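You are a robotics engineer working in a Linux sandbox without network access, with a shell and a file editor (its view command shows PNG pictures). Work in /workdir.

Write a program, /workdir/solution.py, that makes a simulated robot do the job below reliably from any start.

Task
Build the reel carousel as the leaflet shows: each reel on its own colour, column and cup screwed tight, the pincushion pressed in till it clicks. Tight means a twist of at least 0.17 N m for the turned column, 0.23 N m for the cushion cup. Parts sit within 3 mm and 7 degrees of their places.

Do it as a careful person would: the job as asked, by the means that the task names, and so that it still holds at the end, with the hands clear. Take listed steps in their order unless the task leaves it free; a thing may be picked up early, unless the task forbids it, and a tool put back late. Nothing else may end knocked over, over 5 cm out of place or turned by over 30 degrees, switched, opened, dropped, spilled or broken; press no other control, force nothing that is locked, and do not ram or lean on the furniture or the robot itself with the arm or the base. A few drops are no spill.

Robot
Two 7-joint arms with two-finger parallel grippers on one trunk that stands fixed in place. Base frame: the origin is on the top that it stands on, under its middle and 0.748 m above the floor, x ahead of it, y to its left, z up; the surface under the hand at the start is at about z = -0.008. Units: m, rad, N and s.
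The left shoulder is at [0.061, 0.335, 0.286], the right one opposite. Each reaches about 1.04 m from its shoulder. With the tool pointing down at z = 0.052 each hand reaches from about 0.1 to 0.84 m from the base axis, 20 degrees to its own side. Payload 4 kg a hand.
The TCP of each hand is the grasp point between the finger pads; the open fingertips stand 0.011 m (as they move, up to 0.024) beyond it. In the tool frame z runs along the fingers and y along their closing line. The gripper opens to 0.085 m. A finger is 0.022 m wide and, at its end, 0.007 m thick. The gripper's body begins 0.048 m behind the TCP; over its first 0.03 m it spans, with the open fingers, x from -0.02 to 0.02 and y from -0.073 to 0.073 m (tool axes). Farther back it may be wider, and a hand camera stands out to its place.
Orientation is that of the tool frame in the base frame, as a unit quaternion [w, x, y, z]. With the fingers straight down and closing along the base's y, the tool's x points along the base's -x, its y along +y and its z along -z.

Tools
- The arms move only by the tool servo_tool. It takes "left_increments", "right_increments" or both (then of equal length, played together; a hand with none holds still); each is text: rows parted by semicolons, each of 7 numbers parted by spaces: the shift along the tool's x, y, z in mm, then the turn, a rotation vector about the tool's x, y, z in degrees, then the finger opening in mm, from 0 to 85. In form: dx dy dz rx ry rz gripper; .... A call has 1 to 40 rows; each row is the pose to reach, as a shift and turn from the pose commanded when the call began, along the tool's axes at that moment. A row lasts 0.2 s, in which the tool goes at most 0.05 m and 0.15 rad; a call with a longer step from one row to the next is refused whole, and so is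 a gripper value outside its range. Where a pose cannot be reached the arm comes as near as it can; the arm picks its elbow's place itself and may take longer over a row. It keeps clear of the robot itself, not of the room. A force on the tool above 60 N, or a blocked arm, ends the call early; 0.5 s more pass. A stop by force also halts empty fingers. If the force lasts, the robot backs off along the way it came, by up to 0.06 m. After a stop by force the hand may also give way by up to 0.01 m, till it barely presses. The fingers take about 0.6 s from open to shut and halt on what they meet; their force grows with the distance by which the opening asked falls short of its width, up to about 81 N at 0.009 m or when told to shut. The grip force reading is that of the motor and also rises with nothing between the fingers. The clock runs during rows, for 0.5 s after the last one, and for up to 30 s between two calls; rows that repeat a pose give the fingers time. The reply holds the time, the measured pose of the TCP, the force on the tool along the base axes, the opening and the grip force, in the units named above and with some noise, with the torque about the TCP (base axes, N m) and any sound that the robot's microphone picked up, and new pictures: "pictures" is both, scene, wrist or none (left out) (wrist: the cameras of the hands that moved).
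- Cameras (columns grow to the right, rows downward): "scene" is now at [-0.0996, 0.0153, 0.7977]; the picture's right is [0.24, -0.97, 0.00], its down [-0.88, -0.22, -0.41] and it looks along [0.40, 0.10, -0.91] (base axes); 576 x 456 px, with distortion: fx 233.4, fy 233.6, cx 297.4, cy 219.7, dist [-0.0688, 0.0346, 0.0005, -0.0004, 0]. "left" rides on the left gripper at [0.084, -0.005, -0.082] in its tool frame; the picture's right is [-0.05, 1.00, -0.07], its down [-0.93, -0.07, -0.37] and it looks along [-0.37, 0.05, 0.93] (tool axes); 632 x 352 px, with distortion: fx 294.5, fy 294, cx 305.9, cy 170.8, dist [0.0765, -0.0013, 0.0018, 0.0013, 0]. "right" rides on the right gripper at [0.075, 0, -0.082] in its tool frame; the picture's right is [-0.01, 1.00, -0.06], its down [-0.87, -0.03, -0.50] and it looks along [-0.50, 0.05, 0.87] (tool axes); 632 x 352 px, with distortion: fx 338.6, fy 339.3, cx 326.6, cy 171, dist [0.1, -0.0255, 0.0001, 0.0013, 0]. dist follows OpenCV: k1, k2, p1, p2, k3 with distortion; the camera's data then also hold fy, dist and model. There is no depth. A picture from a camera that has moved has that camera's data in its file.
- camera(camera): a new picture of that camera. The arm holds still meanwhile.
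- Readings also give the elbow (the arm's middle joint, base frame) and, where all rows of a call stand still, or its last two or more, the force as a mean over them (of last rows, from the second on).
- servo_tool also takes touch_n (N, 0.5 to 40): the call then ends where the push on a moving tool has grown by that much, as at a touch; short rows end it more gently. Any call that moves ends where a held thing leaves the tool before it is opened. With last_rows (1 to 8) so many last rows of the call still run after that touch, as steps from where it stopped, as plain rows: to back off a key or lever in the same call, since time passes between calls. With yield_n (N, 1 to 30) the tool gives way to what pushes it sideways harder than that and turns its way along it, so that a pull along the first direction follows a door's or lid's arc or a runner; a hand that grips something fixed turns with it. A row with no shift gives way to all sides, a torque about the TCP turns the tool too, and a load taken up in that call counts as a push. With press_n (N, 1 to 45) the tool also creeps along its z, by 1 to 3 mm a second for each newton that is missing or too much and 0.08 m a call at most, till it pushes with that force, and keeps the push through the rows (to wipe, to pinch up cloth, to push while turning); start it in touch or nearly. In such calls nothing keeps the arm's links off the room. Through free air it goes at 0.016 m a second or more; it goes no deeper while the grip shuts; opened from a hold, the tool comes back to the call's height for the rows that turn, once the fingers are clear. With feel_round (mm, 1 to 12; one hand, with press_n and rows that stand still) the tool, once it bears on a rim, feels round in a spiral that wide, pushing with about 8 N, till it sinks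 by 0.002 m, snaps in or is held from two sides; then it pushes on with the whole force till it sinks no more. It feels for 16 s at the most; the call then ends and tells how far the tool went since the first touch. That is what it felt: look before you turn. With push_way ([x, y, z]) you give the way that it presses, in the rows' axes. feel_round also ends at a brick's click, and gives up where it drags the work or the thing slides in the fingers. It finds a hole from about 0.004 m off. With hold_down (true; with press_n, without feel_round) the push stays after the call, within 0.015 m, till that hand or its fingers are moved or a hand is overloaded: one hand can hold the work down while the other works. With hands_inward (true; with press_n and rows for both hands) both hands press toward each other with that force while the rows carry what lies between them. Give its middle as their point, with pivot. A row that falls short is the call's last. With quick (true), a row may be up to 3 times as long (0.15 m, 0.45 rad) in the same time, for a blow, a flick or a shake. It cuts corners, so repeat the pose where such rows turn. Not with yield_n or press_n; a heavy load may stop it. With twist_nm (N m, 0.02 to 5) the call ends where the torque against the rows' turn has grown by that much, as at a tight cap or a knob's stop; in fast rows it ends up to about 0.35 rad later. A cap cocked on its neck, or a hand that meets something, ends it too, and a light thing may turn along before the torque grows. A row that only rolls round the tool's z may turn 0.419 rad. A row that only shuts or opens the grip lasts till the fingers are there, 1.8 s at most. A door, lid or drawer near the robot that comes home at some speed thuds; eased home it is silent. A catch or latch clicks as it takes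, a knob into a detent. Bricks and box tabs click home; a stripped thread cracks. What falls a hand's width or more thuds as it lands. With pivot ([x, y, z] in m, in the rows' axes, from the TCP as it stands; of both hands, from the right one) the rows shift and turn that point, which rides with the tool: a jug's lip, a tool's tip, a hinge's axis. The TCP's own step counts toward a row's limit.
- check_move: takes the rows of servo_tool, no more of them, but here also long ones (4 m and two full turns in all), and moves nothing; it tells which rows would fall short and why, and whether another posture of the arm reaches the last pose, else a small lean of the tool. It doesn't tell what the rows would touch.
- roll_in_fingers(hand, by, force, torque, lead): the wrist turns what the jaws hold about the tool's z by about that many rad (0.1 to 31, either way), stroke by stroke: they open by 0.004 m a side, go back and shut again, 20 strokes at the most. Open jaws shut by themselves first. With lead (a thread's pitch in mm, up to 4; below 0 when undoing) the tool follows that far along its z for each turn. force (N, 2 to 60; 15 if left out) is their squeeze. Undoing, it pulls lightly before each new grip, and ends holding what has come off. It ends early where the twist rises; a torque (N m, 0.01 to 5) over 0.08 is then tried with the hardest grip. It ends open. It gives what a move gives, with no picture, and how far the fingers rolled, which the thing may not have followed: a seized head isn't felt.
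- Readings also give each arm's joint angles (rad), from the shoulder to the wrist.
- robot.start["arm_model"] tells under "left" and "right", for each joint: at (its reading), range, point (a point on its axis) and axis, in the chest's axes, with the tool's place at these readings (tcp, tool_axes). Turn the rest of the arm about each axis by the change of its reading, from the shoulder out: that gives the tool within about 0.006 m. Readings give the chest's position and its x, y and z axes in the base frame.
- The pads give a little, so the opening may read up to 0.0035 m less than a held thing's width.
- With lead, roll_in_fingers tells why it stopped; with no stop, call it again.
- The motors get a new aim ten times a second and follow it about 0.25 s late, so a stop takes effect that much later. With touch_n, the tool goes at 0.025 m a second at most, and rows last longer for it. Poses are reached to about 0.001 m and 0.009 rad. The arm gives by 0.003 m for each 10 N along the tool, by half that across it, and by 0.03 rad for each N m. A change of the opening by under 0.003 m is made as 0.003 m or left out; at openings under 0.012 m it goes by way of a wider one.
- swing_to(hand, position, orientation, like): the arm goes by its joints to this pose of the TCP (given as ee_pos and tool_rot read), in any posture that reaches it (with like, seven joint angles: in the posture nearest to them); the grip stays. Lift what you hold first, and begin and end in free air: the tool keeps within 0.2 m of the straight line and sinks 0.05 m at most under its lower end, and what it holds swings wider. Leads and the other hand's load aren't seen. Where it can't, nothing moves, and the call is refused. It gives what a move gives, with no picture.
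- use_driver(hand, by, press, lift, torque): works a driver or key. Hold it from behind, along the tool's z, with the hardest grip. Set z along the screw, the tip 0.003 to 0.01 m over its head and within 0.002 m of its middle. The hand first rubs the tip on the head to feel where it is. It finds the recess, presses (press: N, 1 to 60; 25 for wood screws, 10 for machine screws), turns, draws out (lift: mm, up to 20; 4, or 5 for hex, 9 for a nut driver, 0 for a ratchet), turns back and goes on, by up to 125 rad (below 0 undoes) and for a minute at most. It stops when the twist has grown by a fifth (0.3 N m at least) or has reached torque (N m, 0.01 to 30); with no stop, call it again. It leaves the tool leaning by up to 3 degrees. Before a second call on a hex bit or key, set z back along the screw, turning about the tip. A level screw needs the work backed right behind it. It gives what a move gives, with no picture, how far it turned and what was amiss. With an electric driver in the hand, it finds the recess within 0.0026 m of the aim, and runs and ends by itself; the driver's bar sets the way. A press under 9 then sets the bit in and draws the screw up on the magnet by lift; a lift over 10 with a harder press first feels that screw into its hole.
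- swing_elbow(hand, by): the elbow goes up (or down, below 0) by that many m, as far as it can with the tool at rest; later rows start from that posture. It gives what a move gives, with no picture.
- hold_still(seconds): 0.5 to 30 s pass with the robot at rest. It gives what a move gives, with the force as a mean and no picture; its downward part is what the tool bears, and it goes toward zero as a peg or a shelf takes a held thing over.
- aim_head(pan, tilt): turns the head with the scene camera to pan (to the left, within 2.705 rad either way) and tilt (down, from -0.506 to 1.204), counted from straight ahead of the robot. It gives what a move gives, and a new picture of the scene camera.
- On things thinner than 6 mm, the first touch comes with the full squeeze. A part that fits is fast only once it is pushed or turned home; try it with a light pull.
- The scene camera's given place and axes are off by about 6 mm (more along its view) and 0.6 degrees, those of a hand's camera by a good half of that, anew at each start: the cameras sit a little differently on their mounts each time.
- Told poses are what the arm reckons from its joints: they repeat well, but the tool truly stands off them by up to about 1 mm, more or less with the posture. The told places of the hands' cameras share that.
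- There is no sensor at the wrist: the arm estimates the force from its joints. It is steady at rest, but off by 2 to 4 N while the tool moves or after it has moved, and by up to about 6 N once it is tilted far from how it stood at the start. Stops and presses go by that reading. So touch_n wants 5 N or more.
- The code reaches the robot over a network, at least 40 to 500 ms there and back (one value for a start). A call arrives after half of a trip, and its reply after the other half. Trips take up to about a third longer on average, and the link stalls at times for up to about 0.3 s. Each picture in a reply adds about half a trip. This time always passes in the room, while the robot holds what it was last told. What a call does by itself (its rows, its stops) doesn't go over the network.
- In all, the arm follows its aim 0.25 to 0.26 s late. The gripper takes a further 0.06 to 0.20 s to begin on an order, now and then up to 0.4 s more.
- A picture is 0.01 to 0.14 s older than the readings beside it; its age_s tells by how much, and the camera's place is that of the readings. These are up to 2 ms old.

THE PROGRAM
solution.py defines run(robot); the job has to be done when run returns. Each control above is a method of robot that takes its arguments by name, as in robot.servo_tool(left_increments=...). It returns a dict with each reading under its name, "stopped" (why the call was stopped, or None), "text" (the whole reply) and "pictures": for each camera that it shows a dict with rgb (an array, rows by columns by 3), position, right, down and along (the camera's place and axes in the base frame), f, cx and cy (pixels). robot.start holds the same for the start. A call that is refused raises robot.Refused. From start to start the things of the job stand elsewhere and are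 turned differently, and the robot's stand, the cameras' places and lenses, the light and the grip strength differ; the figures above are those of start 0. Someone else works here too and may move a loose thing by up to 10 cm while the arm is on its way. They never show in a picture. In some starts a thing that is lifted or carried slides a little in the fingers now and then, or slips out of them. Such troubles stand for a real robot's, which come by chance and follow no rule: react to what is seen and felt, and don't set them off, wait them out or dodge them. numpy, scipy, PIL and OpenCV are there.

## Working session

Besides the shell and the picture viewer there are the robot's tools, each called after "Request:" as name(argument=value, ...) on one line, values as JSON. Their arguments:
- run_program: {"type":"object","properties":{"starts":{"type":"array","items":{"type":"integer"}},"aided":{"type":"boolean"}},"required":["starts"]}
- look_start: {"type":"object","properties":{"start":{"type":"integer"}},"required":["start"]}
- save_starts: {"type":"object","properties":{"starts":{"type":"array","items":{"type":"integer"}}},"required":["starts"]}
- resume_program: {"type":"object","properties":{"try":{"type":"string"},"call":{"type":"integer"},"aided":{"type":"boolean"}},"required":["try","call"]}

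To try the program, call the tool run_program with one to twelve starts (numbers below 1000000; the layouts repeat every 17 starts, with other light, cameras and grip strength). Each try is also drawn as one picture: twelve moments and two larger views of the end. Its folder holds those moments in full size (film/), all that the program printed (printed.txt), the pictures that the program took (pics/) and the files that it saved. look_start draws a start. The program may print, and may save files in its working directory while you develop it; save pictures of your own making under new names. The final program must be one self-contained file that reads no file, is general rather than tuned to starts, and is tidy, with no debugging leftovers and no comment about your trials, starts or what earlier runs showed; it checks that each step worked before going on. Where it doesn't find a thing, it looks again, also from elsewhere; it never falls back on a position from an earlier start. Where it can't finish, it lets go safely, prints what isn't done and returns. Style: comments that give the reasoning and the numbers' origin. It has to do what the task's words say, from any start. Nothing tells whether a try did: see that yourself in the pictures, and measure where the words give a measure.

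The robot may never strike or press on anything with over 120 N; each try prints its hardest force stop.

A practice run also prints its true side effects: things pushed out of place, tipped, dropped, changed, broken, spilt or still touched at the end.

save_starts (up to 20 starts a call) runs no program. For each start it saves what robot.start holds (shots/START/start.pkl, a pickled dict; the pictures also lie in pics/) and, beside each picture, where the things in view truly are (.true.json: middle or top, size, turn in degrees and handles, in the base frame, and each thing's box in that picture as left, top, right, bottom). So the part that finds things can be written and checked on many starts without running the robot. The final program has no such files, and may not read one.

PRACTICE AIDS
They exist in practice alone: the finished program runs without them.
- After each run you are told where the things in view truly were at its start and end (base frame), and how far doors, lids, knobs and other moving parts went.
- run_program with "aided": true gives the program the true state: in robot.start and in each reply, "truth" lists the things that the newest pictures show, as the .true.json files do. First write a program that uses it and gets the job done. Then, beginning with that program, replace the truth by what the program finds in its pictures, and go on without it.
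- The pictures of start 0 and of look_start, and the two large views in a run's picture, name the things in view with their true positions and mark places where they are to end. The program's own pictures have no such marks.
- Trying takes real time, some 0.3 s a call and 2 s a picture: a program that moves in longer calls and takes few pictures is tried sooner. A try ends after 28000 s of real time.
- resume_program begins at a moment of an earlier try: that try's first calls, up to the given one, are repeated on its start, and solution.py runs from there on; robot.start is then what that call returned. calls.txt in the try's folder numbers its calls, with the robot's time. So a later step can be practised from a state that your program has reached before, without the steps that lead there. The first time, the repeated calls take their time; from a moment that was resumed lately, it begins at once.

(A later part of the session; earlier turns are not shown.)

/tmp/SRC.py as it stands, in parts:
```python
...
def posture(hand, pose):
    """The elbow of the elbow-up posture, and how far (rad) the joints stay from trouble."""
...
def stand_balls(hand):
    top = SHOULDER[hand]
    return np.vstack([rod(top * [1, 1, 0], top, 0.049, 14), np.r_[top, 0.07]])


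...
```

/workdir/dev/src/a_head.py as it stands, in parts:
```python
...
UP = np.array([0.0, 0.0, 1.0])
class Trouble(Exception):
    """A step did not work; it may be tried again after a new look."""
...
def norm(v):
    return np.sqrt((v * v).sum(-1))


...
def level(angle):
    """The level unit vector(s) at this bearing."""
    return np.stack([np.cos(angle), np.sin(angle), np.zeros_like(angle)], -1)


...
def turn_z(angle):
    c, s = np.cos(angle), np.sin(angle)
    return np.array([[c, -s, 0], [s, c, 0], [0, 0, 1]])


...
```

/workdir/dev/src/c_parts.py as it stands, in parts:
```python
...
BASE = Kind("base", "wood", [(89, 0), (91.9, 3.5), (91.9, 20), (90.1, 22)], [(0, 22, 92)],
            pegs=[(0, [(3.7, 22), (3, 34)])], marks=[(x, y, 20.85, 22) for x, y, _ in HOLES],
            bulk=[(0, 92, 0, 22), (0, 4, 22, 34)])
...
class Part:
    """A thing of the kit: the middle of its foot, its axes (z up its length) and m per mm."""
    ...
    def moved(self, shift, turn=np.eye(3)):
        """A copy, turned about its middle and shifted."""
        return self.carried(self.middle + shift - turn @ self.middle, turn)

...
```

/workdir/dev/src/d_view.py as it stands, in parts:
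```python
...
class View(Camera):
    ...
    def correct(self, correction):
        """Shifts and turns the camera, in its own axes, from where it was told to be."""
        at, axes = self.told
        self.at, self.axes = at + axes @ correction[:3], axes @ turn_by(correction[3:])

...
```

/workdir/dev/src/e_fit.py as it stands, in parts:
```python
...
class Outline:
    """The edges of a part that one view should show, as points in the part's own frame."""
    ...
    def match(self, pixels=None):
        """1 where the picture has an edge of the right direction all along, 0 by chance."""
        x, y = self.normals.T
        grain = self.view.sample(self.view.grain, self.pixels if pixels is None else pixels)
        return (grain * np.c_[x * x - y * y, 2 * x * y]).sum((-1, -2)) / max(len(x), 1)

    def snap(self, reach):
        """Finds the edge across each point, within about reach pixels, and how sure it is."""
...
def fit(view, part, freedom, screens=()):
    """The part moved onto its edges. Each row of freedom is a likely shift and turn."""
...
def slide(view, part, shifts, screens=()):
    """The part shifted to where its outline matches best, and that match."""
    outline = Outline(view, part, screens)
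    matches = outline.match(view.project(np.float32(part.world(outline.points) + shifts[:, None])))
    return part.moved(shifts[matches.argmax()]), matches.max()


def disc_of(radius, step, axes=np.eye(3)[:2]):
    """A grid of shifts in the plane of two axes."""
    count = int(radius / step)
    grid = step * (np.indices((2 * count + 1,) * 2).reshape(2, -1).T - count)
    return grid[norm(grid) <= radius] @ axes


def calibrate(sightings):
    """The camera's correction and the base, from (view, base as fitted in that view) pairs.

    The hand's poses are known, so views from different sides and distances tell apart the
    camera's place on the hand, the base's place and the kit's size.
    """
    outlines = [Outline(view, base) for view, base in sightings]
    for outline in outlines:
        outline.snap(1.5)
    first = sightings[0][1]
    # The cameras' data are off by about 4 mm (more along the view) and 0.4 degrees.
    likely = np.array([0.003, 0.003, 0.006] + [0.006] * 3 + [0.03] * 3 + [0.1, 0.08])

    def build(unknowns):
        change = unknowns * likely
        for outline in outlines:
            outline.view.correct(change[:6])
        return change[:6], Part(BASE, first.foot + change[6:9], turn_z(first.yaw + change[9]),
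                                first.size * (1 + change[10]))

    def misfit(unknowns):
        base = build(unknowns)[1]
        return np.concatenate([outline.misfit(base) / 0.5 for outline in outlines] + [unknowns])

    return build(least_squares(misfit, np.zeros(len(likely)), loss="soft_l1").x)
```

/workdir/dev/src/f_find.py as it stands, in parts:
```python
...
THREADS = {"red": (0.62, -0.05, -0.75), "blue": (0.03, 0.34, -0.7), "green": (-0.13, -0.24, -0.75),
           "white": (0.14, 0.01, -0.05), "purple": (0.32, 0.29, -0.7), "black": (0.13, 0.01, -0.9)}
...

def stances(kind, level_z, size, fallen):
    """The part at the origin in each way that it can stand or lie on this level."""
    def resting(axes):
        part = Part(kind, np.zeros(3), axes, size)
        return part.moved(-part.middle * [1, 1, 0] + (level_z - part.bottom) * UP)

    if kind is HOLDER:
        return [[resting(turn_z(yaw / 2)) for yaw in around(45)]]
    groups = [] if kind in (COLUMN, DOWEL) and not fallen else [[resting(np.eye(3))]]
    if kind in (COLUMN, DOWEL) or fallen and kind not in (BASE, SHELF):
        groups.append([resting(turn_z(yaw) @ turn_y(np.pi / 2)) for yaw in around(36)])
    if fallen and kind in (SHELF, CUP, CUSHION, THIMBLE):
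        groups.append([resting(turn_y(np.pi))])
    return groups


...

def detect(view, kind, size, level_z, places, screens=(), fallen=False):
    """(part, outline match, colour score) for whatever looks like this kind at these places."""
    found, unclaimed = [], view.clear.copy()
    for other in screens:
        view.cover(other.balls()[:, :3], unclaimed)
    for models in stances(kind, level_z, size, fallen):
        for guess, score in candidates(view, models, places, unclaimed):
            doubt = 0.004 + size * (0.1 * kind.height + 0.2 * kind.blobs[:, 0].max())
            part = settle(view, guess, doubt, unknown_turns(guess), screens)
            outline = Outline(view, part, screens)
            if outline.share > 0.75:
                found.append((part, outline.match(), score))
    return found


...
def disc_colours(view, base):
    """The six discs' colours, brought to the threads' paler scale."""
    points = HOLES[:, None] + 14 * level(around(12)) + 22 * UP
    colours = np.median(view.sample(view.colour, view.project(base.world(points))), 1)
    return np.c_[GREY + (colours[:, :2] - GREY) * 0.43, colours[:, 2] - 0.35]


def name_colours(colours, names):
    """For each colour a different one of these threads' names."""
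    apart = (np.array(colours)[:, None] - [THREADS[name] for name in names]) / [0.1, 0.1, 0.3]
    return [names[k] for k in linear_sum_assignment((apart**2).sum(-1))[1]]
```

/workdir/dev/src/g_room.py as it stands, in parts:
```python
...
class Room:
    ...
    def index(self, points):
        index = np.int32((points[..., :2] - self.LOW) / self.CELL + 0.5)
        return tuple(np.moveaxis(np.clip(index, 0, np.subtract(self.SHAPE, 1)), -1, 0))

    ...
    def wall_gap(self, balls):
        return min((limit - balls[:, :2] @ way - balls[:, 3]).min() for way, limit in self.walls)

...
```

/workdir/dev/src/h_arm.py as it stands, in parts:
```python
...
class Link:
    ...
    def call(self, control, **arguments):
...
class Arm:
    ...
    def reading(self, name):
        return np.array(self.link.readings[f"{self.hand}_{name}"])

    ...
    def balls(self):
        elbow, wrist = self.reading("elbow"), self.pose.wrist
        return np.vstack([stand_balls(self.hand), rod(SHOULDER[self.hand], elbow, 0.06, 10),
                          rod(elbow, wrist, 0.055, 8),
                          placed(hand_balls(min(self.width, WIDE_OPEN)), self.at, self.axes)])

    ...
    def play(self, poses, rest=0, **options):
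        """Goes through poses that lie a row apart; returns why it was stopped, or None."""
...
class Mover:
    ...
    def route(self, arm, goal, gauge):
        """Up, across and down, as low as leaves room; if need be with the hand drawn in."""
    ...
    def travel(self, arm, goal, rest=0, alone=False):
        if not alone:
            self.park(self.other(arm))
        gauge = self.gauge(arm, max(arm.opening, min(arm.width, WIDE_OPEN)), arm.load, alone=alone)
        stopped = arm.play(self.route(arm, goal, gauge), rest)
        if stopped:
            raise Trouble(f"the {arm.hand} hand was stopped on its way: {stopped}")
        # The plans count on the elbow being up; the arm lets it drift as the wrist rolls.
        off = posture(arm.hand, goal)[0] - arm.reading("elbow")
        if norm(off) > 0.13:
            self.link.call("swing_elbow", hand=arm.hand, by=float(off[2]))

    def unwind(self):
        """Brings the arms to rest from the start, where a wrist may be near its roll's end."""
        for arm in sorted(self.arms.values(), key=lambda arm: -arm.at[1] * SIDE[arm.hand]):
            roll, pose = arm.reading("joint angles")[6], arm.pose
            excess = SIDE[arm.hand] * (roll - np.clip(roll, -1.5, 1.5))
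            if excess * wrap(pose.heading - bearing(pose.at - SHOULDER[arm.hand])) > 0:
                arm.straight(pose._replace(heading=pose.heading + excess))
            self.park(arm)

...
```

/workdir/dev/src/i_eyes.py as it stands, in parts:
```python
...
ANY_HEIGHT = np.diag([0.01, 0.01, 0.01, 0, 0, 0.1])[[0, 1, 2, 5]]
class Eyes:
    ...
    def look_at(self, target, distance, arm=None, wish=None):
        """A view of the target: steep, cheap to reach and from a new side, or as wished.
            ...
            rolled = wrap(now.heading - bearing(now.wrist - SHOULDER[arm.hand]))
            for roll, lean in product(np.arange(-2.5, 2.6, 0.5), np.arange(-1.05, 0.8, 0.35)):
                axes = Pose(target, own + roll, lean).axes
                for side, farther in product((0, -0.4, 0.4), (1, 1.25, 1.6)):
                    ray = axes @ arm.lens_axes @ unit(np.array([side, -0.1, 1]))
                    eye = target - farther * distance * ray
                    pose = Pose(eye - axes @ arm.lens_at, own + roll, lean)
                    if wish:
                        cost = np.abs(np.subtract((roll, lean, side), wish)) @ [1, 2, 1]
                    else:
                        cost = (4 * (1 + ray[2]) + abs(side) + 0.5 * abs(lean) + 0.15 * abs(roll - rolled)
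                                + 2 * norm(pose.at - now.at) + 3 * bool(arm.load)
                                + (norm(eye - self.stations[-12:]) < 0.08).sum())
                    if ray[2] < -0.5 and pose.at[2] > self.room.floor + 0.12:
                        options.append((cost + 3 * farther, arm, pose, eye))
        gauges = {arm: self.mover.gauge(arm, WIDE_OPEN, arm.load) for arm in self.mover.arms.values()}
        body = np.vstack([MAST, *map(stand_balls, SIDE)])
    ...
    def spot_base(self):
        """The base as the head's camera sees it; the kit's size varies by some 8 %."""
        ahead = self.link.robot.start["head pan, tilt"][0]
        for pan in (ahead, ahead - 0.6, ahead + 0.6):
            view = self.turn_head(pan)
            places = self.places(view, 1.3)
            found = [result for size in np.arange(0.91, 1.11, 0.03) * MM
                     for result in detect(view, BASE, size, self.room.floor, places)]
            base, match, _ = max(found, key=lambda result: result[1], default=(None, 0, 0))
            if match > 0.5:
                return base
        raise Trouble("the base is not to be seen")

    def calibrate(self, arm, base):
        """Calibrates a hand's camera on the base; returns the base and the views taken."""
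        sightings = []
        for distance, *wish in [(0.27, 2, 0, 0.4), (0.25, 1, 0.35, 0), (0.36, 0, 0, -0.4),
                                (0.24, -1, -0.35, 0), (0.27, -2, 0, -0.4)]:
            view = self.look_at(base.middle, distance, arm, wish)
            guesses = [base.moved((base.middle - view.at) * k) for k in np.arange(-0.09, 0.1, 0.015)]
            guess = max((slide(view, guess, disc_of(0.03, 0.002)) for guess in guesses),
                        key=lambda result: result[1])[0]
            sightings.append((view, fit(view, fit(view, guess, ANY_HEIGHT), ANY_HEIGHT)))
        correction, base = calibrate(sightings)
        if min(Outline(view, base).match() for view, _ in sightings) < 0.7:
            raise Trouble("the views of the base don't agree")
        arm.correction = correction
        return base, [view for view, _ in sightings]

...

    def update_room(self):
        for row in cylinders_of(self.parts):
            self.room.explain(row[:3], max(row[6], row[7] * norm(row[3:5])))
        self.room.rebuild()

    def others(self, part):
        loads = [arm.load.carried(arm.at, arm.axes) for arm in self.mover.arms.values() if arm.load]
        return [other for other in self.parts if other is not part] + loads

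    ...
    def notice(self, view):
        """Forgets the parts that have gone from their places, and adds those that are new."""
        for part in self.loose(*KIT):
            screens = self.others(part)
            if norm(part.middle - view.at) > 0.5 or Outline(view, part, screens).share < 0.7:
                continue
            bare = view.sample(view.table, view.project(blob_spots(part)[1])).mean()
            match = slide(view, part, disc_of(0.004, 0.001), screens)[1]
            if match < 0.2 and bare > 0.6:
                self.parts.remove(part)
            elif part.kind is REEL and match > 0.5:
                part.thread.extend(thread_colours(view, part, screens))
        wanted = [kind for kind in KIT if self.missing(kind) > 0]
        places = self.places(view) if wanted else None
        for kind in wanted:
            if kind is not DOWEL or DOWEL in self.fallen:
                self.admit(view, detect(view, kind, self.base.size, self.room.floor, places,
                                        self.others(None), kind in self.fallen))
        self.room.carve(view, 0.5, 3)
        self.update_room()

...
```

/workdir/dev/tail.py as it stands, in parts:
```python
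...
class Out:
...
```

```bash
            ball = np.r_[spots[k] + 0.01 * UP, load.kind.radius * load.size][None]
            room = min(cylinder_gap(ball, cylinders), self.room.thing_gap(ball),
                       self.room.wall_gap(ball) - 0.03)
            if room > 0.012:
                options.append((costs[k] + 40 * max(0.06 - room, 0), k))
        best = np.inf, None
        for cost, k in sorted(options)[:60:3]:
            if cost < best[0] - 0.3:
                more, pose = self.way_in(arm, load, Part(load.kind, spots[k], np.eye(3), load.size))
                best = min(best, (cost + more, pose), key=lambda option: option[0])
        return best

    def grasp(self, part, seat):
        """The arm and the pose to take the part with, so that it can go on to its seat."""
        if part.upright:
            families = [(self.HEADINGS, lean) for lean in np.arange(-0.8, 0.81, 0.2)]
            if part.kind is SHELF:
                families = [([heading, heading + np.pi], lean) for heading in self.HEADINGS[:12]
                            for lean in (0, -0.25, 0.25, -0.5, 0.5, -0.75, 0.75)]
        else:
            # With the wrist leaning toward the part's top, a lean the other way stands it up.
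            families = [([bearing(side * part.axis)], side * lean) for side in (1, -1)
                        for lean in np.arange(0.3, 1.1, 0.15)]
        options = []
        for arm in self.mover.arms.values():
            gauge, now = self.mover.gauge(arm, opening_for(part), skip=[part]), arm.pose
            for headings, lean in families:
                poses = [grasp_on(part, heading, lean) for heading in headings]
                costs = [self.strain(arm, gauge, pose, headroom(part)) + norm(pose.at - now.at)
                         + 0.1 * abs(wrap(pose.heading - now.heading)) for pose in poses]
                options.append((min(costs) + 3 * abs(abs(lean) - (0 if part.upright else 0.75)),
                                arm, poses[int(np.argmin(costs))]))
        options.sort(key=lambda option: option[0])
        best = np.inf, None, None
        for detour in (0, self.DETOUR):
            for cost, arm, pose in options:
                if cost + detour < best[0] - 0.2:
                    load = part.held(pose.at, pose.axes)
                    more = (self.way_down(arm, load, seat, part.foot) if detour
                            else self.way_in(arm, load, seat))[0]
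                    best = min(best, (cost + detour + more, arm, pose), key=lambda option: option[0])
        if not best[1]:
            raise Trouble(f"no hand can get at the {part.kind.name}")
        return best[1:]


EOF
cat > dev/src/k_job.py <<'EOF'
# ---------------------------------------------------------------- the job

# In the leaflet's order: the height of each part's foot over the table when it is home, and
# how far above that it first meets its stud, hole or peg (mm); the push that takes it home.
Joint = namedtuple("Joint", "height way push")
JOINTS = {COLUMN: Joint(22, 12, 8), DOWEL: Joint(4, 18, 20), REEL: Joint(22, 46, 6),
          SHELF: Joint(120, 26, 6), CUP: Joint(140, 6, 8), CUSHION: Joint(158, 8, 10),
          THIMBLE: Joint(128, 14, 6)}
TIGHT = {COLUMN: 0.17, CUP: 0.23}


class Job:
    def __init__(self, robot):
        self.link, self.room, self.parts = Link(robot), Room(), []
        self.mover = Mover(self.link, self.room, self.parts)
        self.eyes = Eyes(self.link, self.room, self.mover, self.parts)
        self.planner = Planner(self.room, self.mover, self.parts)
        self.arm, self.aim, self.last_seen = self.mover.arms["left"], None, {}

    def seated(self, kind):
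        return [part for part in self.parts if part.kind is kind and part.seated]

    def seats(self, kind):
        base, height = self.eyes.base, JOINTS[kind].height
        # The leaflet has the shelf's pegs in line with the red and the white disc.
        axes = base.axes @ turn_z(bearing(HOLES[self.eyes.discs.index("red")]))
        if kind in (DOWEL, REEL):
            feet = base.world(HOLES + height * UP)
        elif kind is THIMBLE:
            feet = [self.seated(SHELF)[0].point(x, 0, height - JOINTS[SHELF].height) for x in PEGS]
        else:
            feet = [base.point(0, 0, height)]
        seats = [Part(kind, foot, axes, base.size) for foot in feet]
        for seat in seats:
            seat.seated = True
        return seats

    def seat_for(self, part):
        seats = self.seats(part.kind)
        if part.seated:
            return min(seats, key=lambda seat: norm(seat.foot - part.foot))
        free = [k for k, seat in enumerate(seats)
                if all(norm((seat.foot - other.foot)[:2]) > 0.02 for other in self.seated(part.kind))]
        if part.kind is not REEL or not part.thread:
            return seats[free[0]]
        reels = [part] + [reel for reel in self.eyes.loose(REEL) if reel is not part and reel.thread]
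        name = name_colours([np.median(reel.thread, 0) for reel in reels],
                            [self.eyes.discs[k] for k in free])[0]
        return seats[self.eyes.discs.index(name)]

    def press(self, force, rows=6, **options):
        """Pushes straight down with this force."""
        return self.arm.rows([np.zeros(6)] * rows, press_n=force,
                             push_way=(-UP @ self.arm.axes).tolist(), **options)

    def ease(self):
        """Takes a push off again: the arm gives by 0.3 mm for each N."""
        push = self.arm.reading("force")[2]
        if push > 4:
            self.arm.straight(self.arm.pose.shifted((push - 2) * 0.3 * MM * UP))

    def check_grip(self):
        arm, load = self.arm, self.arm.load
        short = load.kind.grip[0] * load.size - arm.width
        if not -4 * MM < short < 6 * MM or arm.width < arm.opening + MM:
            raise Trouble(f"the fingers don't hold the {load.kind.name}")

    def pick(self, kind):
        focus = self.last_seen.get(kind, self.eyes.base.foot)
        if not self.eyes.search(lambda: self.eyes.loose(kind), focus):
            self.eyes.fallen.add(kind)
            raise Trouble(f"no {kind.name} is to be seen")
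        part = min(self.eyes.loose(kind), key=lambda part: norm(part.foot - self.eyes.base.foot))
        self.last_seen[kind] = part.foot
        arm, pose = self.arm, self.aim = self.planner.grasp(part, self.seat_for(part))
        arm.opening, rise = opening_for(part), headroom(part) * UP
        self.mover.travel(arm, pose.shifted(rise), rest=1)
        self.eyes.confirm(self.eyes.picture(arm), part)
        heading = pose.heading if part.upright else bearing(part.axis * pose.lean)
        pose = grasp_on(part, heading, pose.lean)
        if norm(pose.at - self.aim.at) > 8 * MM or abs(wrap(heading - self.aim.heading)) > 0.2:
            return
        arm.straight(pose.shifted(rise * 0.7))
        if arm.straight(pose, 5 * MM, touch_n=8):
            raise Trouble(f"the fingers met something on their way to the {kind.name}")
        if norm(arm.at - pose.at) > 0.7 * MM:
            arm.straight(pose)
        arm.grip(max(kind.grip[0] * part.size - 9 * MM, MM))
        arm.load = part.held(arm.at, arm.axes)
        arm.load.foot[1] = 0
        self.parts.remove(part)
        self.check_grip()
        arm.straight(arm.pose.shifted(rise), 12 * MM)
        self.check_grip()

    def carry(self, pose):
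        """Brings the load to a pose, and measures it and the base from there."""
        self.mover.travel(self.arm, pose, rest=1)
        self.check_grip()
        view = self.eyes.picture(self.arm)
        self.eyes.sight_load(view, self.arm)
        self.eyes.sight_base(view)

    def let_go(self):
        arm = self.arm
        self.ease()
        part = arm.load.carried(arm.at, arm.axes)
        part.axes = turn_z(part.yaw)
        arm.grip(opening_for(part))
        arm.load = None
        self.parts.append(part)
        return part

    def rise_from(self, part):
        self.arm.straight(self.arm.pose.shifted(headroom(part) * UP), 15 * MM, rest=1)

    def stand_down(self, seat):
        """Stands the load on the table, to be gripped anew by either hand."""
        arm = self.arm
        pose = self.aim = self.planner.way_down(arm, arm.load, seat, arm.at)[1]
        if not pose:
            raise Trouble(f"there is no room to put the {seat.kind.name} down")
        spot = arm.load.carried(pose.at, pose.axes)
        self.carry(pose.shifted(0.03 * UP))
        pose = placing(arm.load, spot, pose.heading)
        arm.straight(pose.shifted(6 * MM * UP), 10 * MM)
        arm.straight(pose.shifted(-4 * MM * UP), 1.5 * MM, touch_n=5)
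        part = self.let_go()
        part.foot[2] = self.room.floor
        self.eyes.fallen.add(part.kind)
        self.rise_from(part)

    def deliver(self):
        arm, kind = self.arm, self.arm.load.kind
        seat = self.seat_for(arm.load)
        cost, pose = self.planner.way_in(arm, arm.load, seat)
        if cost > 12:
            return self.stand_down(seat)
        self.aim, way = pose, JOINTS[kind].way * seat.size
        self.carry(pose.shifted((way + 0.016) * UP))
        seat = self.seat_for(arm.load)
        pose = placing(arm.load, seat, pose.heading)
        if norm(pose.at - self.aim.at) > 6 * MM or abs(pose.lean - self.aim.lean) > 0.06:
            return None
        self.last_seen[kind] = seat.foot
        for _ in range(2):
            arm.straight(pose.shifted((way + 4 * MM) * UP), 8 * MM)
        arm.straight(pose.shifted(-2 * MM * UP), 2 * MM, touch_n=5)
        self.check_grip()
        if arm.at[2] - pose.at[2] > way - 3 * MM:
            self.press(8, 3, feel_round=4)
        self.press(JOINTS[kind].push)
        self.check_grip()
        if kind is not CUP and arm.at[2] - pose.at[2] > way - 2 * MM:
            raise Trouble(f"the {kind.name} did not go in")
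        part = self.let_go()
        part.seated = True
        return None

    def screw(self, part):
        arm, seat = self.arm, self.seat_for(part)
        first, length = self.planner.stroke(arm, seat)
        for _ in range(8):
            arm.straight(grasp_on(part, arm.pose.heading, 0.0))
            arm.grip(part.kind.grip[0] * part.size - 5 * MM)
            height = arm.at[2]
            stopped = arm.roll(length, press_n=12, twist_nm=0.2)
            self.ease()
            arm.grip(opening_for(part))
            part.foot[2] += arm.at[2] - height
            if stopped:
                return
            arm.roll(-length)

    def finish(self, part):
        if part.kind in TIGHT:
            self.screw(part)
        self.rise_from(part)
        view = self.eyes.picture(self.arm)
        self.eyes.sight_base(view)
        seat = self.seat_for(part)
        screens = [other for other in self.eyes.others(part)]
        seen = fit(view, settle(view, seat, 0.003, [0], screens), ANY_HEIGHT, screens)
        print("   seen", part.kind.name, ((seen.foot - seat.foot) * 1000).round(1), "felt", ((part.foot - seat.foot) * 1000).round(1), "yaw", round(wrap(2 * (seen.yaw - seat.yaw)) / 2, 3), "match %.2f" % Outline(view, seen, screens).match())
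        part.become(seat)
        if part.kind is SHELF:
            part.axes = seen.axes
        part.checked = True

    def recover(self):
        arm = self.arm
        if self.aim:
            self.planner.failures.append((arm, self.aim))
        if arm.load:
            try:
                self.check_grip()
            except Trouble:
                self.eyes.fallen.add(arm.load.kind)
                self.last_seen[arm.load.kind] = arm.at
                arm.grip(max(opening_for(arm.load), arm.width + 8 * MM))
                arm.load = None
        if self.aim and norm((arm.at - self.aim.at)[:2]) < 0.03:
            arm.straight(arm.pose.shifted(max(self.aim.at[2] + 0.07 - arm.at[2], 0) * UP), 12 * MM)

    def install(self, kind):
        troubles = 0
        while sum(part.checked for part in self.seated(kind)) < KIT[kind]:
            unchecked = [part for part in self.seated(kind) if not part.checked]
            try:
                if unchecked:
                    self.finish(unchecked[0])
                elif self.arm.load:
                    self.deliver()
                else:
                    self.aim = None
                    self.pick(kind)
            except Trouble as trouble:
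                print(f"Trying again: {trouble}.")
                troubles += 1
                self.recover()
                if troubles > 4:
                    raise

    def prepare(self):
        self.eyes.overview(self.link.robot.start)
        self.eyes.turn_head(-0.5)
        self.mover.unwind()
        self.eyes.get_ready()
        self.eyes.search(lambda: not any(map(self.eyes.missing, KIT)), self.eyes.base.foot)

    def build(self):
        if not self.eyes.base:
            self.prepare()
        for kind in JOINTS:
            self.install(kind)
        self.mover.park(self.arm)


def run(robot):
    Job(robot).build()
EOF
python3 - <<'EOF'
p='/workdir/dev/src/h_arm.py'; s=open(p).read()
s=s.replace('''    def grip(self, opening):''','''    def roll(self, angle, step=0.4, **options):
        """Turns about the tool's z, clockwise as seen from the wrist."""
        turns = np.linspace(0, angle, int(abs(angle) / step) + 2)[1:]
        return self.rows([(0, 0, 0, 0, 0, turn) for turn in turns], **options)["stopped"]

    def grip(self, opening):''')
open(p,'w').write(s)
p='/workdir/dev/src/j_plan.py'; s=open(p).read()
s=s.replace("return longest[0], longest[-1] - longest[0]","return longest[-1], longest[-1] - longest[0]").replace("longest free turn of","longest clockwise turn of")
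open(p,'w').write(s)
EOF
cat > dev/tail.py <<'EOF'


# ======== dev only
import pickle,sys,time,traceback,os,gzip
np.set_printoptions(precision=2,suppress=True,linewidth=220)
class Dev:
    n=0; depth=0; job=None; nv=0; truth=None
def log(*a): print(*a,file=Dev.log)
class Out:
    def write(s,t):
        Dev.log.write(t)
    def flush(s): pass
def dump(tag):
    j=Dev.job; r=j.link.robot; rd=j.link.readings; j.link.robot=None
    j.link.readings={k:v for k,v in rd.items() if k not in('pictures','arm_model')}
    class P(pickle.Pickler):
        def persistent_id(s,o):
            if isinstance(o,Kind): return next(k for k,v in globals().items() if v is o)
            if isinstance(o,type) and globals().get(o.__name__) is o and o.__module__==Job.__module__: return o.__name__
    d=j.room.distances; c=j.room.cells; j.room.distances=j.room.cells=None
    with gzip.open(f'{tag}.gz','wb',1) as f: P(f).dump((Dev.n,j))
    j.link.robot=r; j.link.readings=rd; j.room.distances=d; j.room.cells=c
def undump(f,G=None):
    G=G or globals()
    class U(pickle.Unpickler):
        def persistent_load(s,k): return G[k]
    n,j=U(gzip.open(f,'rb')).load(); j.room.cells=G['Room']().cells; j.room.rebuild(); return n,j
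_call=Link.call
def call(self,control,**k):
    r=_call(self,control,**k); Dev.n+=1
    if control=='servo_tool':
        h='left' if 'left_increments' in k else 'right'; a=Dev.job.mover.arms[h]; p=a.pose
        keys=('clock','left_','right_','chest','head pan','left joints','right joints')
        ex=' | '.join(l for l in r['text'].split('\n') if not l.startswith(keys)).replace("the force on the tool changed by as much as was asked; the commanded pose now lies on the row's line, as far along as the tool got","TOUCH")
        log(f"  #{Dev.n} t{r['clock']:.0f} {h[0]} n{k[h+'_increments'].count(';')+1}",{x:v for x,v in k.items() if 'incr' not in x and x!='push_way'} or '',(p.at*1000).round(1),'h%.2f l%.2f'%p[1:],'F',r[h+'_force'],'Mz',r[h+'_moment'][2],'w%.1f/%.0f g%.0f'%(a.width*1000,a.opening*1000,r[h+'_grip_force']),'e%.2f'%norm(posture(h,p)[0]-a.reading('elbow')),ex[:300])
    elif control!='camera': log(f"  #{Dev.n}",control,k)
    return r
Link.call=call
_view=Eyes.view
def view(self,cam,reply):
    v=_view(self,cam,reply); a=self.mover.arms.get(cam); Dev.truth=reply.get('truth')
    def pp(p): return (p.kind.name,p.foot,p.axes,p.size,p.seated)
    with gzip.open(f'v{Dev.n:04d}.gz','wb',1) as f:
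        pickle.dump(dict(reply['pictures'][cam],cam=cam,corr=a.correction if a else np.zeros(6),tint=self.tints[cam],floor=self.room.floor,parts=[pp(p) for p in self.parts],load=a and a.load and pp(a.load.carried(a.at,a.axes)),state={k:x for k,x in self.link.readings.items() if k not in('pictures','truth','arm_model')},truth=Dev.truth),f)
    log(f'  #{Dev.n} picture {cam}')
    return v
Eyes.view=view
def trace(cls,name,before=None,after=None):
    f=getattr(cls,name)
    def g(self,*a,**k):
        t=time.process_time(); b=before and before(self,*a,**k)
        try: r=f(self,*a,**k)
        except Trouble as e:
            if not hasattr(e,'seen'): e.seen=1; log(f'!! TROUBLE #{Dev.n} in {name}: {e}'); dump(f'e{Dev.n:04d}')
            raise
        if after: after(self,r,b,time.process_time()-t,*a,**k)
        return r
    setattr(cls,name,g)
def desc(p): return f'{p.kind.name}{(p.middle*1000).round(0)}'+('' if p.upright else f'axis{p.axis.round(1)}')
def terr(p):
    T=[t for t in Dev.truth or [] if p.kind.name.split()[-1] in t['name'].split()[-1]]
    if not T: return ''
    t=min(T,key=lambda t:norm(p.middle-t['centre'])); return f" err{((p.middle-t['centre'])*1000).round(1)} tilt{t['tilt']} {t['name'].split()[0]}"
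for nm in('pick','deliver','finish','stand_down','prepare'):
    trace(Job,nm,lambda s,*a,nm=nm:(log(f"== {nm} #{Dev.n} t{s.link.readings['clock']:.0f}",*[x.name if isinstance(x,Kind) else desc(x) for x in a]),dump(f's{Dev.n:04d}')))
trace(Planner,'grasp',None,lambda s,r,b,t,p,seat:log('  grasp',desc(p),r[0].hand,'h%.2f l%.2f'%r[1][1:],'cpu%.1f'%t))
trace(Eyes,'notice',lambda s,v:list(s.parts),lambda s,r,b,t,v:(set(b)!=set(s.parts) or t>1) and log('  notice +',[desc(p)+terr(p) for p in s.parts if p not in b and (p.kind is not DOWEL or not p.upright)],'-',[desc(p) for p in b if p not in s.parts],'cpu%.1f'%t))
trace(Eyes,'confirm',lambda s,v,p:p.foot.copy(),lambda s,r,b,t,v,p:log('  confirm',((p.foot-b)*1000).round(1),'m%.2f'%Outline(v,p,s.others(p)).match(),terr(p)))
trace(Eyes,'sight_base',lambda s,v:copy(s.base),lambda s,r,b,t,v:log('  base',((s.base.foot-b.foot)*1000).round(1),'dyaw%.3f yaw%.1f'%(wrap(s.base.yaw-b.yaw),np.degrees(s.base.yaw)),'share%.2f m%.2f'%((o:=Outline(v,s.base,s.others(s.base))).share,o.match()),terr(s.base)))
trace(Eyes,'sight_load',lambda s,v,a:a.load,lambda s,r,b,t,v,a:log('  load d',((a.load.foot-b.foot)*1000).round(1),'foot',(a.load.foot*1000).round(1),'tilt%.3f'%np.cross(b.axis,a.load.axis)[1],'share%.2f m%.2f'%((o:=Outline(v,p:=a.load.carried(a.at,a.axes))).share,o.match()),terr(p),'cpu%.1f'%t))
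trace(Eyes,'calibrate',None,lambda s,r,b,t,a,base:log('  calib',a.hand,a.correction*1000,desc(r[0]),'size%.4f'%(r[0].size*1000),terr(r[0])))
_init=Job.__init__
def init(self,robot):
    Dev.job=self
    if STATE:
        import base64,io
        Dev.n,j=undump(io.BytesIO(base64.b64decode(STATE))); self.__dict__=j.__dict__; self.link.robot=robot
    else: _init(self,robot)
Job.__init__=init
_run=run
def run(robot):
    Dev.log=open('log.txt','w',buffering=1); out=sys.stdout; sys.stdout=Out()
    try:
        if 'experiment' in globals(): experiment(Job(robot))
        else: _run(robot)
    except Exception: log(traceback.format_exc()); print(traceback.format_exc()[-300:],file=out)
    dump(f's{Dev.n:04d}'); log(f"== END #{Dev.n} t{Dev.job.link.readings['clock']:.0f} cpu{time.process_time():.0f}")
    sys.stdout=out
EOF
cat > dev/mk.sh <<'EOF'
#!/bin/bash
# mk.sh [state.gz|-] [experiment.py]
cd /workdir; cat dev/src/*.py dev/tail.py > solution.py
if [ -n "$1" ] && [ "$1" != - ]; then echo "STATE='$(base64 -w0 $1)'" >> solution.py; else echo "STATE=None" >> solution.py; fi
[ -n "$2" ] && cat $2 >> solution.py
python3 -c "import solution"
EOF
chmod +x dev/mk.sh; cat > dev/x5.py <<'EOF'
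def experiment(j):
    j.prepare(); j.pick(COLUMN)
    for i in range(5):
        if j.seated(COLUMN): break
        j.deliver() if j.arm.load else j.pick(COLUMN)
EOF
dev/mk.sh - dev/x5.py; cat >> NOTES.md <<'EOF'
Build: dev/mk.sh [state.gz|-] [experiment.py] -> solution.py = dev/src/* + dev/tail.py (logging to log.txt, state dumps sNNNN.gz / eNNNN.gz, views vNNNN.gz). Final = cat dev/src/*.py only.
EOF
```

```text
(no output)
```

Request:
run_program(starts=[8,9], aided=true)

```text
start 8: the program ran to its end; ended at 147 s after 55 calls; force stops 0; side effects: none; picture: runs/011_start8/film.png
truly, at the start (base frame, m): carousel base middle [0.228, 0.152, 0.007], turned -67.0 degrees; reel dowel middle [0.314, 0.533, 0.027], turned 95.0 degrees; red cotton reel middle [0.438, -0.003, 0.011], turned 93.0 degrees; reel dowel middle [0.292, 0.502, 0.027], turned -33.0 degrees; blue cotton reel middle [0.491, -0.159, 0.011], turned -166.0 degrees; reel dowel middle [0.269, 0.47, 0.027], turned -160.0 degrees; green cotton reel middle [0.458, -0.053, 0.011], turned 135.0 degrees; reel dowel middle [0.247, 0.438, 0.027], turned -138.0 degrees; white cotton reel middle [0.458, 0.055, 0.011], turned 161.0 degrees; reel dowel middle [0.225, 0.407, 0.027], turned 163.0 degrees; purple cotton reel middle [0.398, 0.1, 0.011], turned 5.0 degrees; reel dowel middle [0.203, 0.375, 0.027], turned -131.0 degrees; black cotton reel middle [0.463, -0.23, 0.011], turned 172.0 degrees; thimble shelf middle [0.493, 0.542, 0.001], turned 79.0 degrees; steel thimble middle [0.273, -0.08, 0.002], turned -161.0 degrees; steel thimble middle [0.316, -0.137, 0.002], turned 147.0 degrees
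truly, at the end (base frame, m): carousel base middle [0.228, 0.152, 0.007], turned -67.0 degrees; reel dowel middle [0.314, 0.533, 0.027], turned 95.0 degrees; red cotton reel middle [0.438, -0.003, 0.011], turned 93.0 degrees; reel dowel middle [0.292, 0.502, 0.027], turned -33.0 degrees; blue cotton reel middle [0.491, -0.159, 0.011], turned -166.0 degrees; reel dowel middle [0.269, 0.47, 0.027], turned -160.0 degrees; green cotton reel middle [0.458, -0.053, 0.011], turned 135.0 degrees; reel dowel middle [0.247, 0.438, 0.027], turned -138.0 degrees; white cotton reel middle [0.458, 0.055, 0.011], turned 161.0 degrees; reel dowel middle [0.225, 0.407, 0.027], turned 163.0 degrees; purple cotton reel middle [0.398, 0.1, 0.011], turned 5.0 degrees; reel dowel middle [0.203, 0.375, 0.027], turned -131.0 degrees; black cotton reel middle [0.463, -0.23, 0.011], turned 172.0 degrees; thimble shelf middle [0.493, 0.542, 0.001], turned 79.0 degrees; steel thimble middle [0.273, -0.08, 0.002], turned -161.0 degrees; steel thimble middle [0.316, -0.137, 0.002], turned 147.0 degrees
    ~~~~~~~~~~~~~~~~~^^^^^^^^^^^^^^^^^^^^^^^^^^^^^^
  File "solution.py", line 1745, in g
    try: r=f(self,*a,**k)
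           ~^^^^^^^^^^^^^
  File "solution.py", line 1267, in confirm
    raise Trouble(f"the {part.kind.name} is not where it was")
<run_path>.Trouble: the column is not where it was

start 9: the program ran to its end; ended at 139 s after 52 calls; force stops 0; side effects: none; picture: runs/011_start9/film.png
truly, at the start (base frame, m): carousel base middle [0.314, 0.18, 0.015], turned -81.0 degrees; red cotton reel middle [0.448, 0.082, 0.019], turned 31.0 degrees; blue cotton reel middle [0.268, -0.212, 0.019], turned 91.0 degrees; green cotton reel middle [0.451, 0.209, 0.019], turned 64.0 degrees; white cotton reel middle [0.453, -0.215, 0.019], turned -61.0 degrees; purple cotton reel middle [0.137, -0.05, 0.019], turned 153.0 degrees; black cotton reel middle [0.153, -0.102, 0.019], turned 104.0 degrees; thimble shelf middle [0.474, 0.371, 0.009], turned -125.0 degrees; steel thimble middle [0.415, -0.026, 0.01], turned -120.0 degrees; steel thimble middle [0.31, -0.028, 0.01], turned 178.0 degrees; turned column middle [0.353, 0.594, 0.015], turned -52.0 degrees; cushion cup middle [0.473, -0.015, 0.011], turned 100.0 degrees; red pincushion middle [0.5, -0.267, 0.016], turned 108.0 degrees; dowel holder middle [0.316, 0.406, 0.01], turned -96.0 degrees; mill roof middle [0.264, -0.286, 0.031], turned -123.0 degrees; leaflet middle [0.651, 0.109, 0.131], turned -95.0 degrees
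truly, at the end (base frame, m): carousel base middle [0.314, 0.18, 0.015], turned -81.0 degrees; red cotton reel middle [0.448, 0.082, 0.019], turned 31.0 degrees; blue cotton reel middle [0.268, -0.212, 0.019], turned 91.0 degrees; green cotton reel middle [0.451, 0.209, 0.019], turned 64.0 degrees; white cotton reel middle [0.453, -0.215, 0.019], turned -61.0 degrees; purple cotton reel middle [0.137, -0.05, 0.019], turned 153.0 degrees; black cotton reel middle [0.153, -0.102, 0.019], turned 104.0 degrees; thimble shelf middle [0.474, 0.371, 0.009], turned -125.0 degrees; steel thimble middle [0.415, -0.026, 0.01], turned -120.0 degrees; steel thimble middle [0.31, -0.028, 0.01], turned 178.0 degrees; turned column middle [0.353, 0.594, 0.015], turned -52.0 degrees; cushion cup middle [0.473, -0.015, 0.011], turned 100.0 degrees; red pincushion middle [0.5, -0.267, 0.016], turned 108.0 degrees; dowel holder middle [0.316, 0.406, 0.01], turned -96.0 degrees; mill tower middle [0.296, -0.457, 0.056], turned -90.0 degrees; plaster hill middle [0.312, -0.664, 0.01], turned -95.0 degrees
 ~~~~~~^^^^^^^^
  File "solution.py", line 1745, in g
    try: r=f(self,*a,**k)
           ~^^^^^^^^^^^^^
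  File "solution.py", line 1538, in pick
    raise Trouble(f"the fingers met something on their way to the {kind.name}")
<run_path>.Trouble: the fingers met something on their way to the column
```

```bash
cd /workdir && for s in 8 9; do grep -v '^  #\|^  File\|^    ' runs/011_start$s/log.txt | cut -c1-420; grep '^  #' runs/011_start$s/log.txt | tail -4; done; grep '^  #' runs/011_start8/log.txt | grep -v picture | head -22 | cut -c1-110
```

```text
== prepare #0 t0
  calib left [ 1.   -2.22  1.4   0.13  1.24  4.53] base[228. 153.   6.] size0.9663  err[-0.   0.7 -0.5] tilt0 carousel
  calib right [-0.3  -0.82  1.2  -1.65  7.98  6.75] base[228. 153.   8.] size0.9662  err[0.1 0.9 0.6] tilt0 carousel
  notice + ['reel[399.  98.   3.] err[ 0.8 -2.3 -8.4] tilt0 purple', 'thimble[ 314. -145.   -6.] err[-2.  -8.  -8.1] tilt0 steel', 'thimble[271. -87.  -6.] err[-1.8 -6.9 -8.1] tilt0 steel'] - [] cpu0.4
  notice + ['pincushion[ 415. -158.   -1.]'] - [] cpu0.2
  notice + ['column[438. 310.  -0.]axis[0.5 0.8 0. ]'] - [] cpu1.1
  notice + ['reel[444. -11.   3.] err[ 5.9 -7.8 -8.4] tilt0 red', 'reel[464.  48.   3.] err[ 5.7 -7.2 -8.4] tilt0 white'] - [] cpu0.2
  notice + ['reel[459. -55.   3.] err[ 1.3 -2.  -8.4] tilt0 green'] - [] cpu0.3
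  notice + ['cup[ 231. -230.   -5.]'] - ['thimble[271. -87.  -6.]'] cpu0.2
  notice + ['reel[ 463. -231.    3.] err[ 0.3 -1.3 -8.4] tilt0 black', 'thimble[270. -78.  -6.] err[-2.7  1.6 -8.1] tilt0 steel'] - [] cpu0.4
  notice + ['shelf[494. 543.  -7.] err[ 0.6  1.4 -8.1] tilt0 thimble'] - [] cpu0.4
  notice + ['reel[ 488. -158.    3.] err[-2.5  1.  -8.4] tilt0 blue'] - [] cpu0.2
  notice + ['thimble[ 322. -137.   -6.] err[ 5.6  0.1 -8.1] tilt0 steel'] - ['thimble[ 314. -145.   -6.]'] cpu0.2
== pick #52 t137 column
  grasp column[438. 310.  -0.]axis[0.5 0.8 0. ] left h1.00 l0.75 cpu0.4
!! TROUBLE #55 in confirm: the column is not where it was
Traceback (most recent call last):
<run_path>.Trouble: the column is not where it was

== END #55 t146 cpu14
  #52 picture left
  #53 t144 l n26  [440.2 313.4  68.1] h1.01 l0.75 F [-2.9, 0.5, 0.0] Mz 0.38 w42.8/43 g0 e0.29 
  #54 swing_elbow {'hand': 'left', 'by': 0.1610765324202098}
  #55 picture left
== prepare #0 t0
  calib right [ 2.21 -2.26 -0.41 -0.    6.51 -4.05] base[313. 180.  15.] size0.9630  err[-0.8  0.   0.4] tilt0 carousel
  calib left [-4.39 -4.58  5.32 -0.12  3.24 -3.01] base[314. 180.   9.] size0.9650  err[ 0.3 -0.4 -6.2] tilt0 carousel
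  notice + ['reel[455.  80.   5.] err[  7.1  -2.2 -13.9] tilt0 red', 'reel[458. 211.   5.] err[  6.9   2.  -13.9] tilt0 green', 'cup[477. -18.  -3.]', 'thimble[420. -31.  -4.] err[  4.9  -5.4 -13.5] tilt0 steel'] - [] cpu1.1
  notice + ['reel[ 148. -106.    5.] err[ -4.7  -3.9 -13.9] tilt0 black', 'reel[133. -52.   5.] err[ -4.1  -2.2 -13.9] tilt0 purple', 'thimble[310. -29.  -4.] err[  0.1  -1.  -13.5] tilt0 steel'] - [] cpu0.6
  notice + ['thimble[303. -37.  -4.] err[ -6.9  -9.2 -13.5] tilt0 steel'] - ['thimble[310. -29.  -4.]'] cpu0.4
  notice + ['thimble[319. -46.  -4.] err[  8.6 -18.2 -13.5] tilt0 steel'] - ['thimble[303. -37.  -4.]'] cpu0.4
  notice + ['dowel holder[313. 409.  -4.]', 'thimble[309. -34.  -4.] err[ -1.3  -6.1 -13.5] tilt0 steel'] - ['thimble[319. -46.  -4.]'] cpu1.0
  notice + ['reel[ 269. -219.    5.] err[  1.2  -7.  -13.9] tilt0 blue'] - [] cpu0.2
  notice + ['shelf[477. 371.  -5.] err[  3.2   0.2 -13.5] tilt0 thimble', 'column[353. 601.   2.]axis[ 0.6 -0.8  0. ]'] - [] cpu0.9
  notice + ['reel[ 454. -219.    5.] err[  0.9  -3.7 -13.9] tilt0 white', 'thimble[414. -25.  -4.] err[ -1.    0.9 -13.5] tilt0 steel'] - ['thimble[420. -31.  -4.]'] cpu0.3
  notice + ['thimble[301. -20.  -4.] err[ -8.7   7.8 -13.5] tilt0 steel'] - ['thimble[309. -34.  -4.]'] cpu0.1
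  notice + ['pincushion[ 497. -271.    2.] err[ -2.8  -3.5 -14. ] tilt0 red'] - [] cpu0.1
== pick #47 t122 column
  grasp column[353. 601.   2.]axis[ 0.6 -0.8  0. ] left h-0.93 l0.75 cpu0.5
  confirm [-6.3  2.8  0. ] m0.34  err[ -6.8   9.3 -12.8] tilt91 turned
!! TROUBLE #52 in pick: the fingers met something on their way to the column
Traceback (most recent call last):
<run_path>.Trouble: the fingers met something on their way to the column

== END #52 t139 cpu17
  #49 t135 l n24  [353.4 600.2  70.8] h-0.93 l0.75 F [-1.5, 0.5, -0.7] Mz -0.02 w43.2/43 g0 e0.03 
  #50 picture left
  #51 t136 l n1  [347.1 603.1  53.1] h-0.93 l0.75 F [-2.1, 0.3, 0.3] Mz -0.01 w43.2/43 g0 e0.03 
  #52 t139 l n9 {'touch_n': 8} [347.1 601.7  21.6] h-0.93 l0.75 F [-1.2, 0.9, 2.2] Mz 0.05 w43.2/43 g0 e0.04 stopped in row 9 (left hand): TOUCH
  #1 aim_head {'pan': -0.5, 'tilt': 1.1}
  #2 t10 l n35  [186.2 601.3 359.8] h1.14 l0.00 F [0.6, 0.2, -1.1] Mz -0.09 w85.1/85 g0 e0.00 
  #3 t18 r n36  [ 137.2 -619.5  359.5] h-1.31 l0.00 F [1.4, -0.6, 0.3] Mz 0.0 w85.1/85 g0 e0.01 
  #4 aim_head {'pan': 0.215, 'tilt': 1.1}
  #5 t25 l n19  [235.2 191.7 171.1] h1.23 l-0.00 F [-0.1, -0.9, -0.2] Mz 0.05 w85.1/85 g0 e0.24 
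  #6 swing_elbow {'hand': 'left', 'by': 0.06787335373541681}
  #8 t31 l n10  [251.8 175.2 152.9] h0.24 l-0.00 F [0.0, -1.4, 0.2] Mz -0.03 w85.1/85 g0 e0.08 
  #10 t34 l n11  [191.2  37.2 236.3] h-0.77 l0.00 F [0.0, -0.2, -1.1] Mz 0.0 w85.1/85 g0 e0.07 
  #12 t39 l n16  [261.9 180.3 140.2] h-2.27 l-0.36 F [-0.5, 0.7, -0.7] Mz -0.02 w85.1/85 g0 e0.08 
  #14 t42 l n7  [213.3 140.9 170.7] h-2.77 l0.00 F [-1.8, 0.6, -1.5] Mz 0.04 w85.1/85 g0 e0.03 
  #16 t50 l n34  [185.7 602.2 359.3] h1.14 l-0.00 F [0.9, -0.9, -0.8] Mz 0.08 w85.1/85 g0 e0.00 
  #17 t59 r n40  [240.7  44.3 154.4] h-3.05 l-0.00 F [0.2, 0.3, 0.7] Mz -0.05 w85.1/85 g0 e0.16 
  #18 swing_elbow {'hand': 'right', 'by': 0.040288247189394166}
  #20 t64 r n10  [221.1 146.6 159.9] h2.23 l0.01 F [0.2, 0.8, 0.7] Mz 0.05 w85.1/85 g0 e0.01 
  #22 t68 r n11  [352.  141.6 246.2] h1.24 l0.00 F [-0.8, 2.9, -0.6] Mz -0.08 w85.1/85 g0 e0.02 
  #24 t72 r n12  [174.5 147.5 140.8] h0.24 l-0.36 F [2.8, 0.2, 1.6] Mz 0.14 w85.1/85 g0 e0.10 
  #26 t75 r n10  [166.1  86.1 166.7] h-0.76 l0.00 F [-0.1, -0.3, -1.3] Mz 0.21 w85.1/85 g0 e0.10 
  #28 t81 r n6  [265.9 125.8 249. ] h-0.78 l-0.00 F [0.1, 0.7, 1.0] Mz 0.08 w85.1/85 g0 e0.10 
  #30 t83 r n6  [371.3  76.3 245.6] h-1.17 l-0.35 F [-1.4, -0.4, -0.5] Mz 0.18 w85.1/85 g0 e0.13 
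  #31 swing_elbow {'hand': 'right', 'by': 0.04110870086475105}
  #33 t90 r n16  [140.9 177.7 232.6] h0.59 l-0.00 F [-0.3, 0.3, -0.1] Mz 0.17 w85.1/85 g0 e0.03 
  #35 t94 r n13  [388.3 -98.9 277.7] h-0.30 l0.70 F [-1.9, 0.8, 0.4] Mz -0.04 w85.1/85 g0 e0.00 
```

```bash
cd /workdir && cat > dev/ed.py <<'EOF'
def sub(p,*pairs):
    p='/workdir/dev/src/'+p if '/' not in p else p; s=open(p).read()
    for a,b in pairs:
        assert a in s,(p,a); s=s.replace(a,b)
    open(p,'w').write(s)
def between(p,a,b,new):
    p='/workdir/dev/src/'+p if '/' not in p else p; s=open(p).read()
    i=s.index(a); j=s.index(b,i+1) if b else len(s)
    open(p,'w').write(s[:i]+new+s[j:])
EOF
cd dev && python3 - <<'EOF'
from ed import *
sub('f_find.py',("def stances(kind, level_z, size, fallen):","def stances(kind, size, fallen):"),("stand or lie on this level.","stand or lie."),("+ (level_z - part.bottom) * UP","- part.bottom * UP"),
("def detect(view, kind, size, level_z, places","def detect(view, kind, size, places"),("stances(kind, level_z, size, fallen)","stances(kind, size, fallen)"))
between('e_fit.py',"def calibrate(",None,'''def calibrate(sightings):
    """The base and each camera's correction, from each one's (view, base as fitted there) pairs.

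    The hands' poses are known, so views from different sides and distances tell apart a
    camera's place on its hand, the base's place and the kit's size.
    """
    outlines = [[Outline(view, base) for view, base in pairs] for pairs in sightings]
    for outline in sum(outlines, []):
        outline.snap(1.5)
    first = sightings[0][0][1]
    # A camera's data are off by about 4 mm (more along its view) and 0.4 degrees, and its
    # arm stands up to 1 mm off where it reckons to be.
    likely = np.array([0.003, 0.003, 0.006] + [0.006] * 3 + [0.0005] * 3)

    def build(unknowns):
        base = Part(BASE, first.foot + 0.03 * unknowns[:3], turn_z(first.yaw + 0.1 * unknowns[3]),
                    first.size * (1 + 0.08 * unknowns[4]))
        return base, unknowns[5:].reshape(-1, 9) * likely

    def misfit(unknowns):
        base, errors = build(unknowns)
        # Neighbouring edge points err together, so each counts as if good to 2 pixels only.
        rows = [unknowns]
        for own, error in zip(outlines, errors):
            for outline in own:
                outline.view.correct(error[:6])
                rows.append(outline.misfit(base.moved(error[6:])) / 2)
        return np.concatenate(rows)

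    base, errors = build(least_squares(misfit, np.zeros(5 + 9 * len(outlines)), loss="soft_l1").x)
    return base, errors[:, :6]


''')
between('i_eyes.py',"    def calibrate(","    def update_room",'''    def go_round(self, arm, base):
        """Five very different views of the base, each with the base fitted to it alone."""
        sightings = []
        for distance, roll, lean, side in [(0.27, 2, 0, 0.4), (0.26, 1, -0.7, -0.4), (0.36, 0, 0.35, 0.4),
                                           (0.26, -1, -0.7, 0.4), (0.27, -2, 0, -0.4)]:
            view = self.look_at(base.middle, distance, arm, (roll, lean, side))
            guesses = [base.moved((base.middle - view.at) * k) for k in np.arange(-0.09, 0.1, 0.015)]
            guess = max((slide(view, guess, disc_of(0.03, 0.002)) for guess in guesses),
                        key=lambda result: result[1])[0]
            sightings.append((view, fit(view, fit(view, guess, ANY_HEIGHT), ANY_HEIGHT)))
        return sightings

    def get_ready(self):
        """Finds the base, calibrates both hands' cameras and takes stock of the parts."""
        self.parts[:] = [self.spot_base()]
        self.update_room()
        sightings = [self.go_round(arm, self.parts[0]) for arm in self.mover.arms.values()]
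        base, corrections = calibrate(sightings)
        views = [view for view, _ in sum(sightings, [])]
        if min(Outline(view, base).match() for view in views) < 0.6:
            raise Trouble("the views of the base don't agree")
        for arm, correction in zip(self.mover.arms.values(), corrections):
            arm.correction = correction
        self.base, self.parts[:], self.room.floor = base, [base], base.foot[2]
        colours = np.median([disc_colours(view, base) for view in views], 0)
        self.discs = name_colours(colours, list(THREADS))
        for view in reversed(views):
            self.notice(view)

''')
sub('i_eyes.py',("BASE, size, self.room.floor, places)","BASE, size, places)"),("self.base.size, self.room.floor, places,\n                                        self.others(None), kind","self.base.size, places, self.others(None),\n                                        kind"),("@ [1, 2, 1]","@ [1, 4, 1]"))
between('h_arm.py',"        stopped = arm.play(self.route","    def unwind",'''        poses = self.route(arm, goal, gauge) + [goal] * rest
        # The plans count on the elbow being up, but the arm lets it drift out as the wrist
        # rolls. Next to a wall it is therefore checked every few rows.
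        leg = 8 if self.room.wall_gap(stand_balls(arm.hand)) < 0.3 else 40
        for first in range(0, len(poses), leg):
            stopped = arm.play(poses[first:first + leg])
            if stopped:
                raise Trouble(f"the {arm.hand} hand was stopped on its way: {stopped}")
            off = posture(arm.hand, arm.pose)[0] - arm.reading("elbow")
            if norm(off) > (0.05 if self.room.wall_gap(arm.balls()) < 0.06 else 0.16):
                self.link.call("swing_elbow", hand=arm.hand, by=max(float(off[2]), 0.01))

''')
sub('/workdir/dev/tail.py',("trace(Eyes,'calibrate',None,lambda s,r,b,t,a,base:log('  calib',a.hand,a.correction*1000,desc(r[0]),'size%.4f'%(r[0].size*1000),terr(r[0])))","trace(Eyes,'get_ready',None,lambda s,r,b,t:log('  calib',*[a.correction*1000 for a in s.mover.arms.values()],desc(s.base),'size%.4f'%(s.base.size*1000),terr(s.base),s.discs))"))
EOF
cd .. && dev/mk.sh - dev/x5.py
```

```text
(no output)
```

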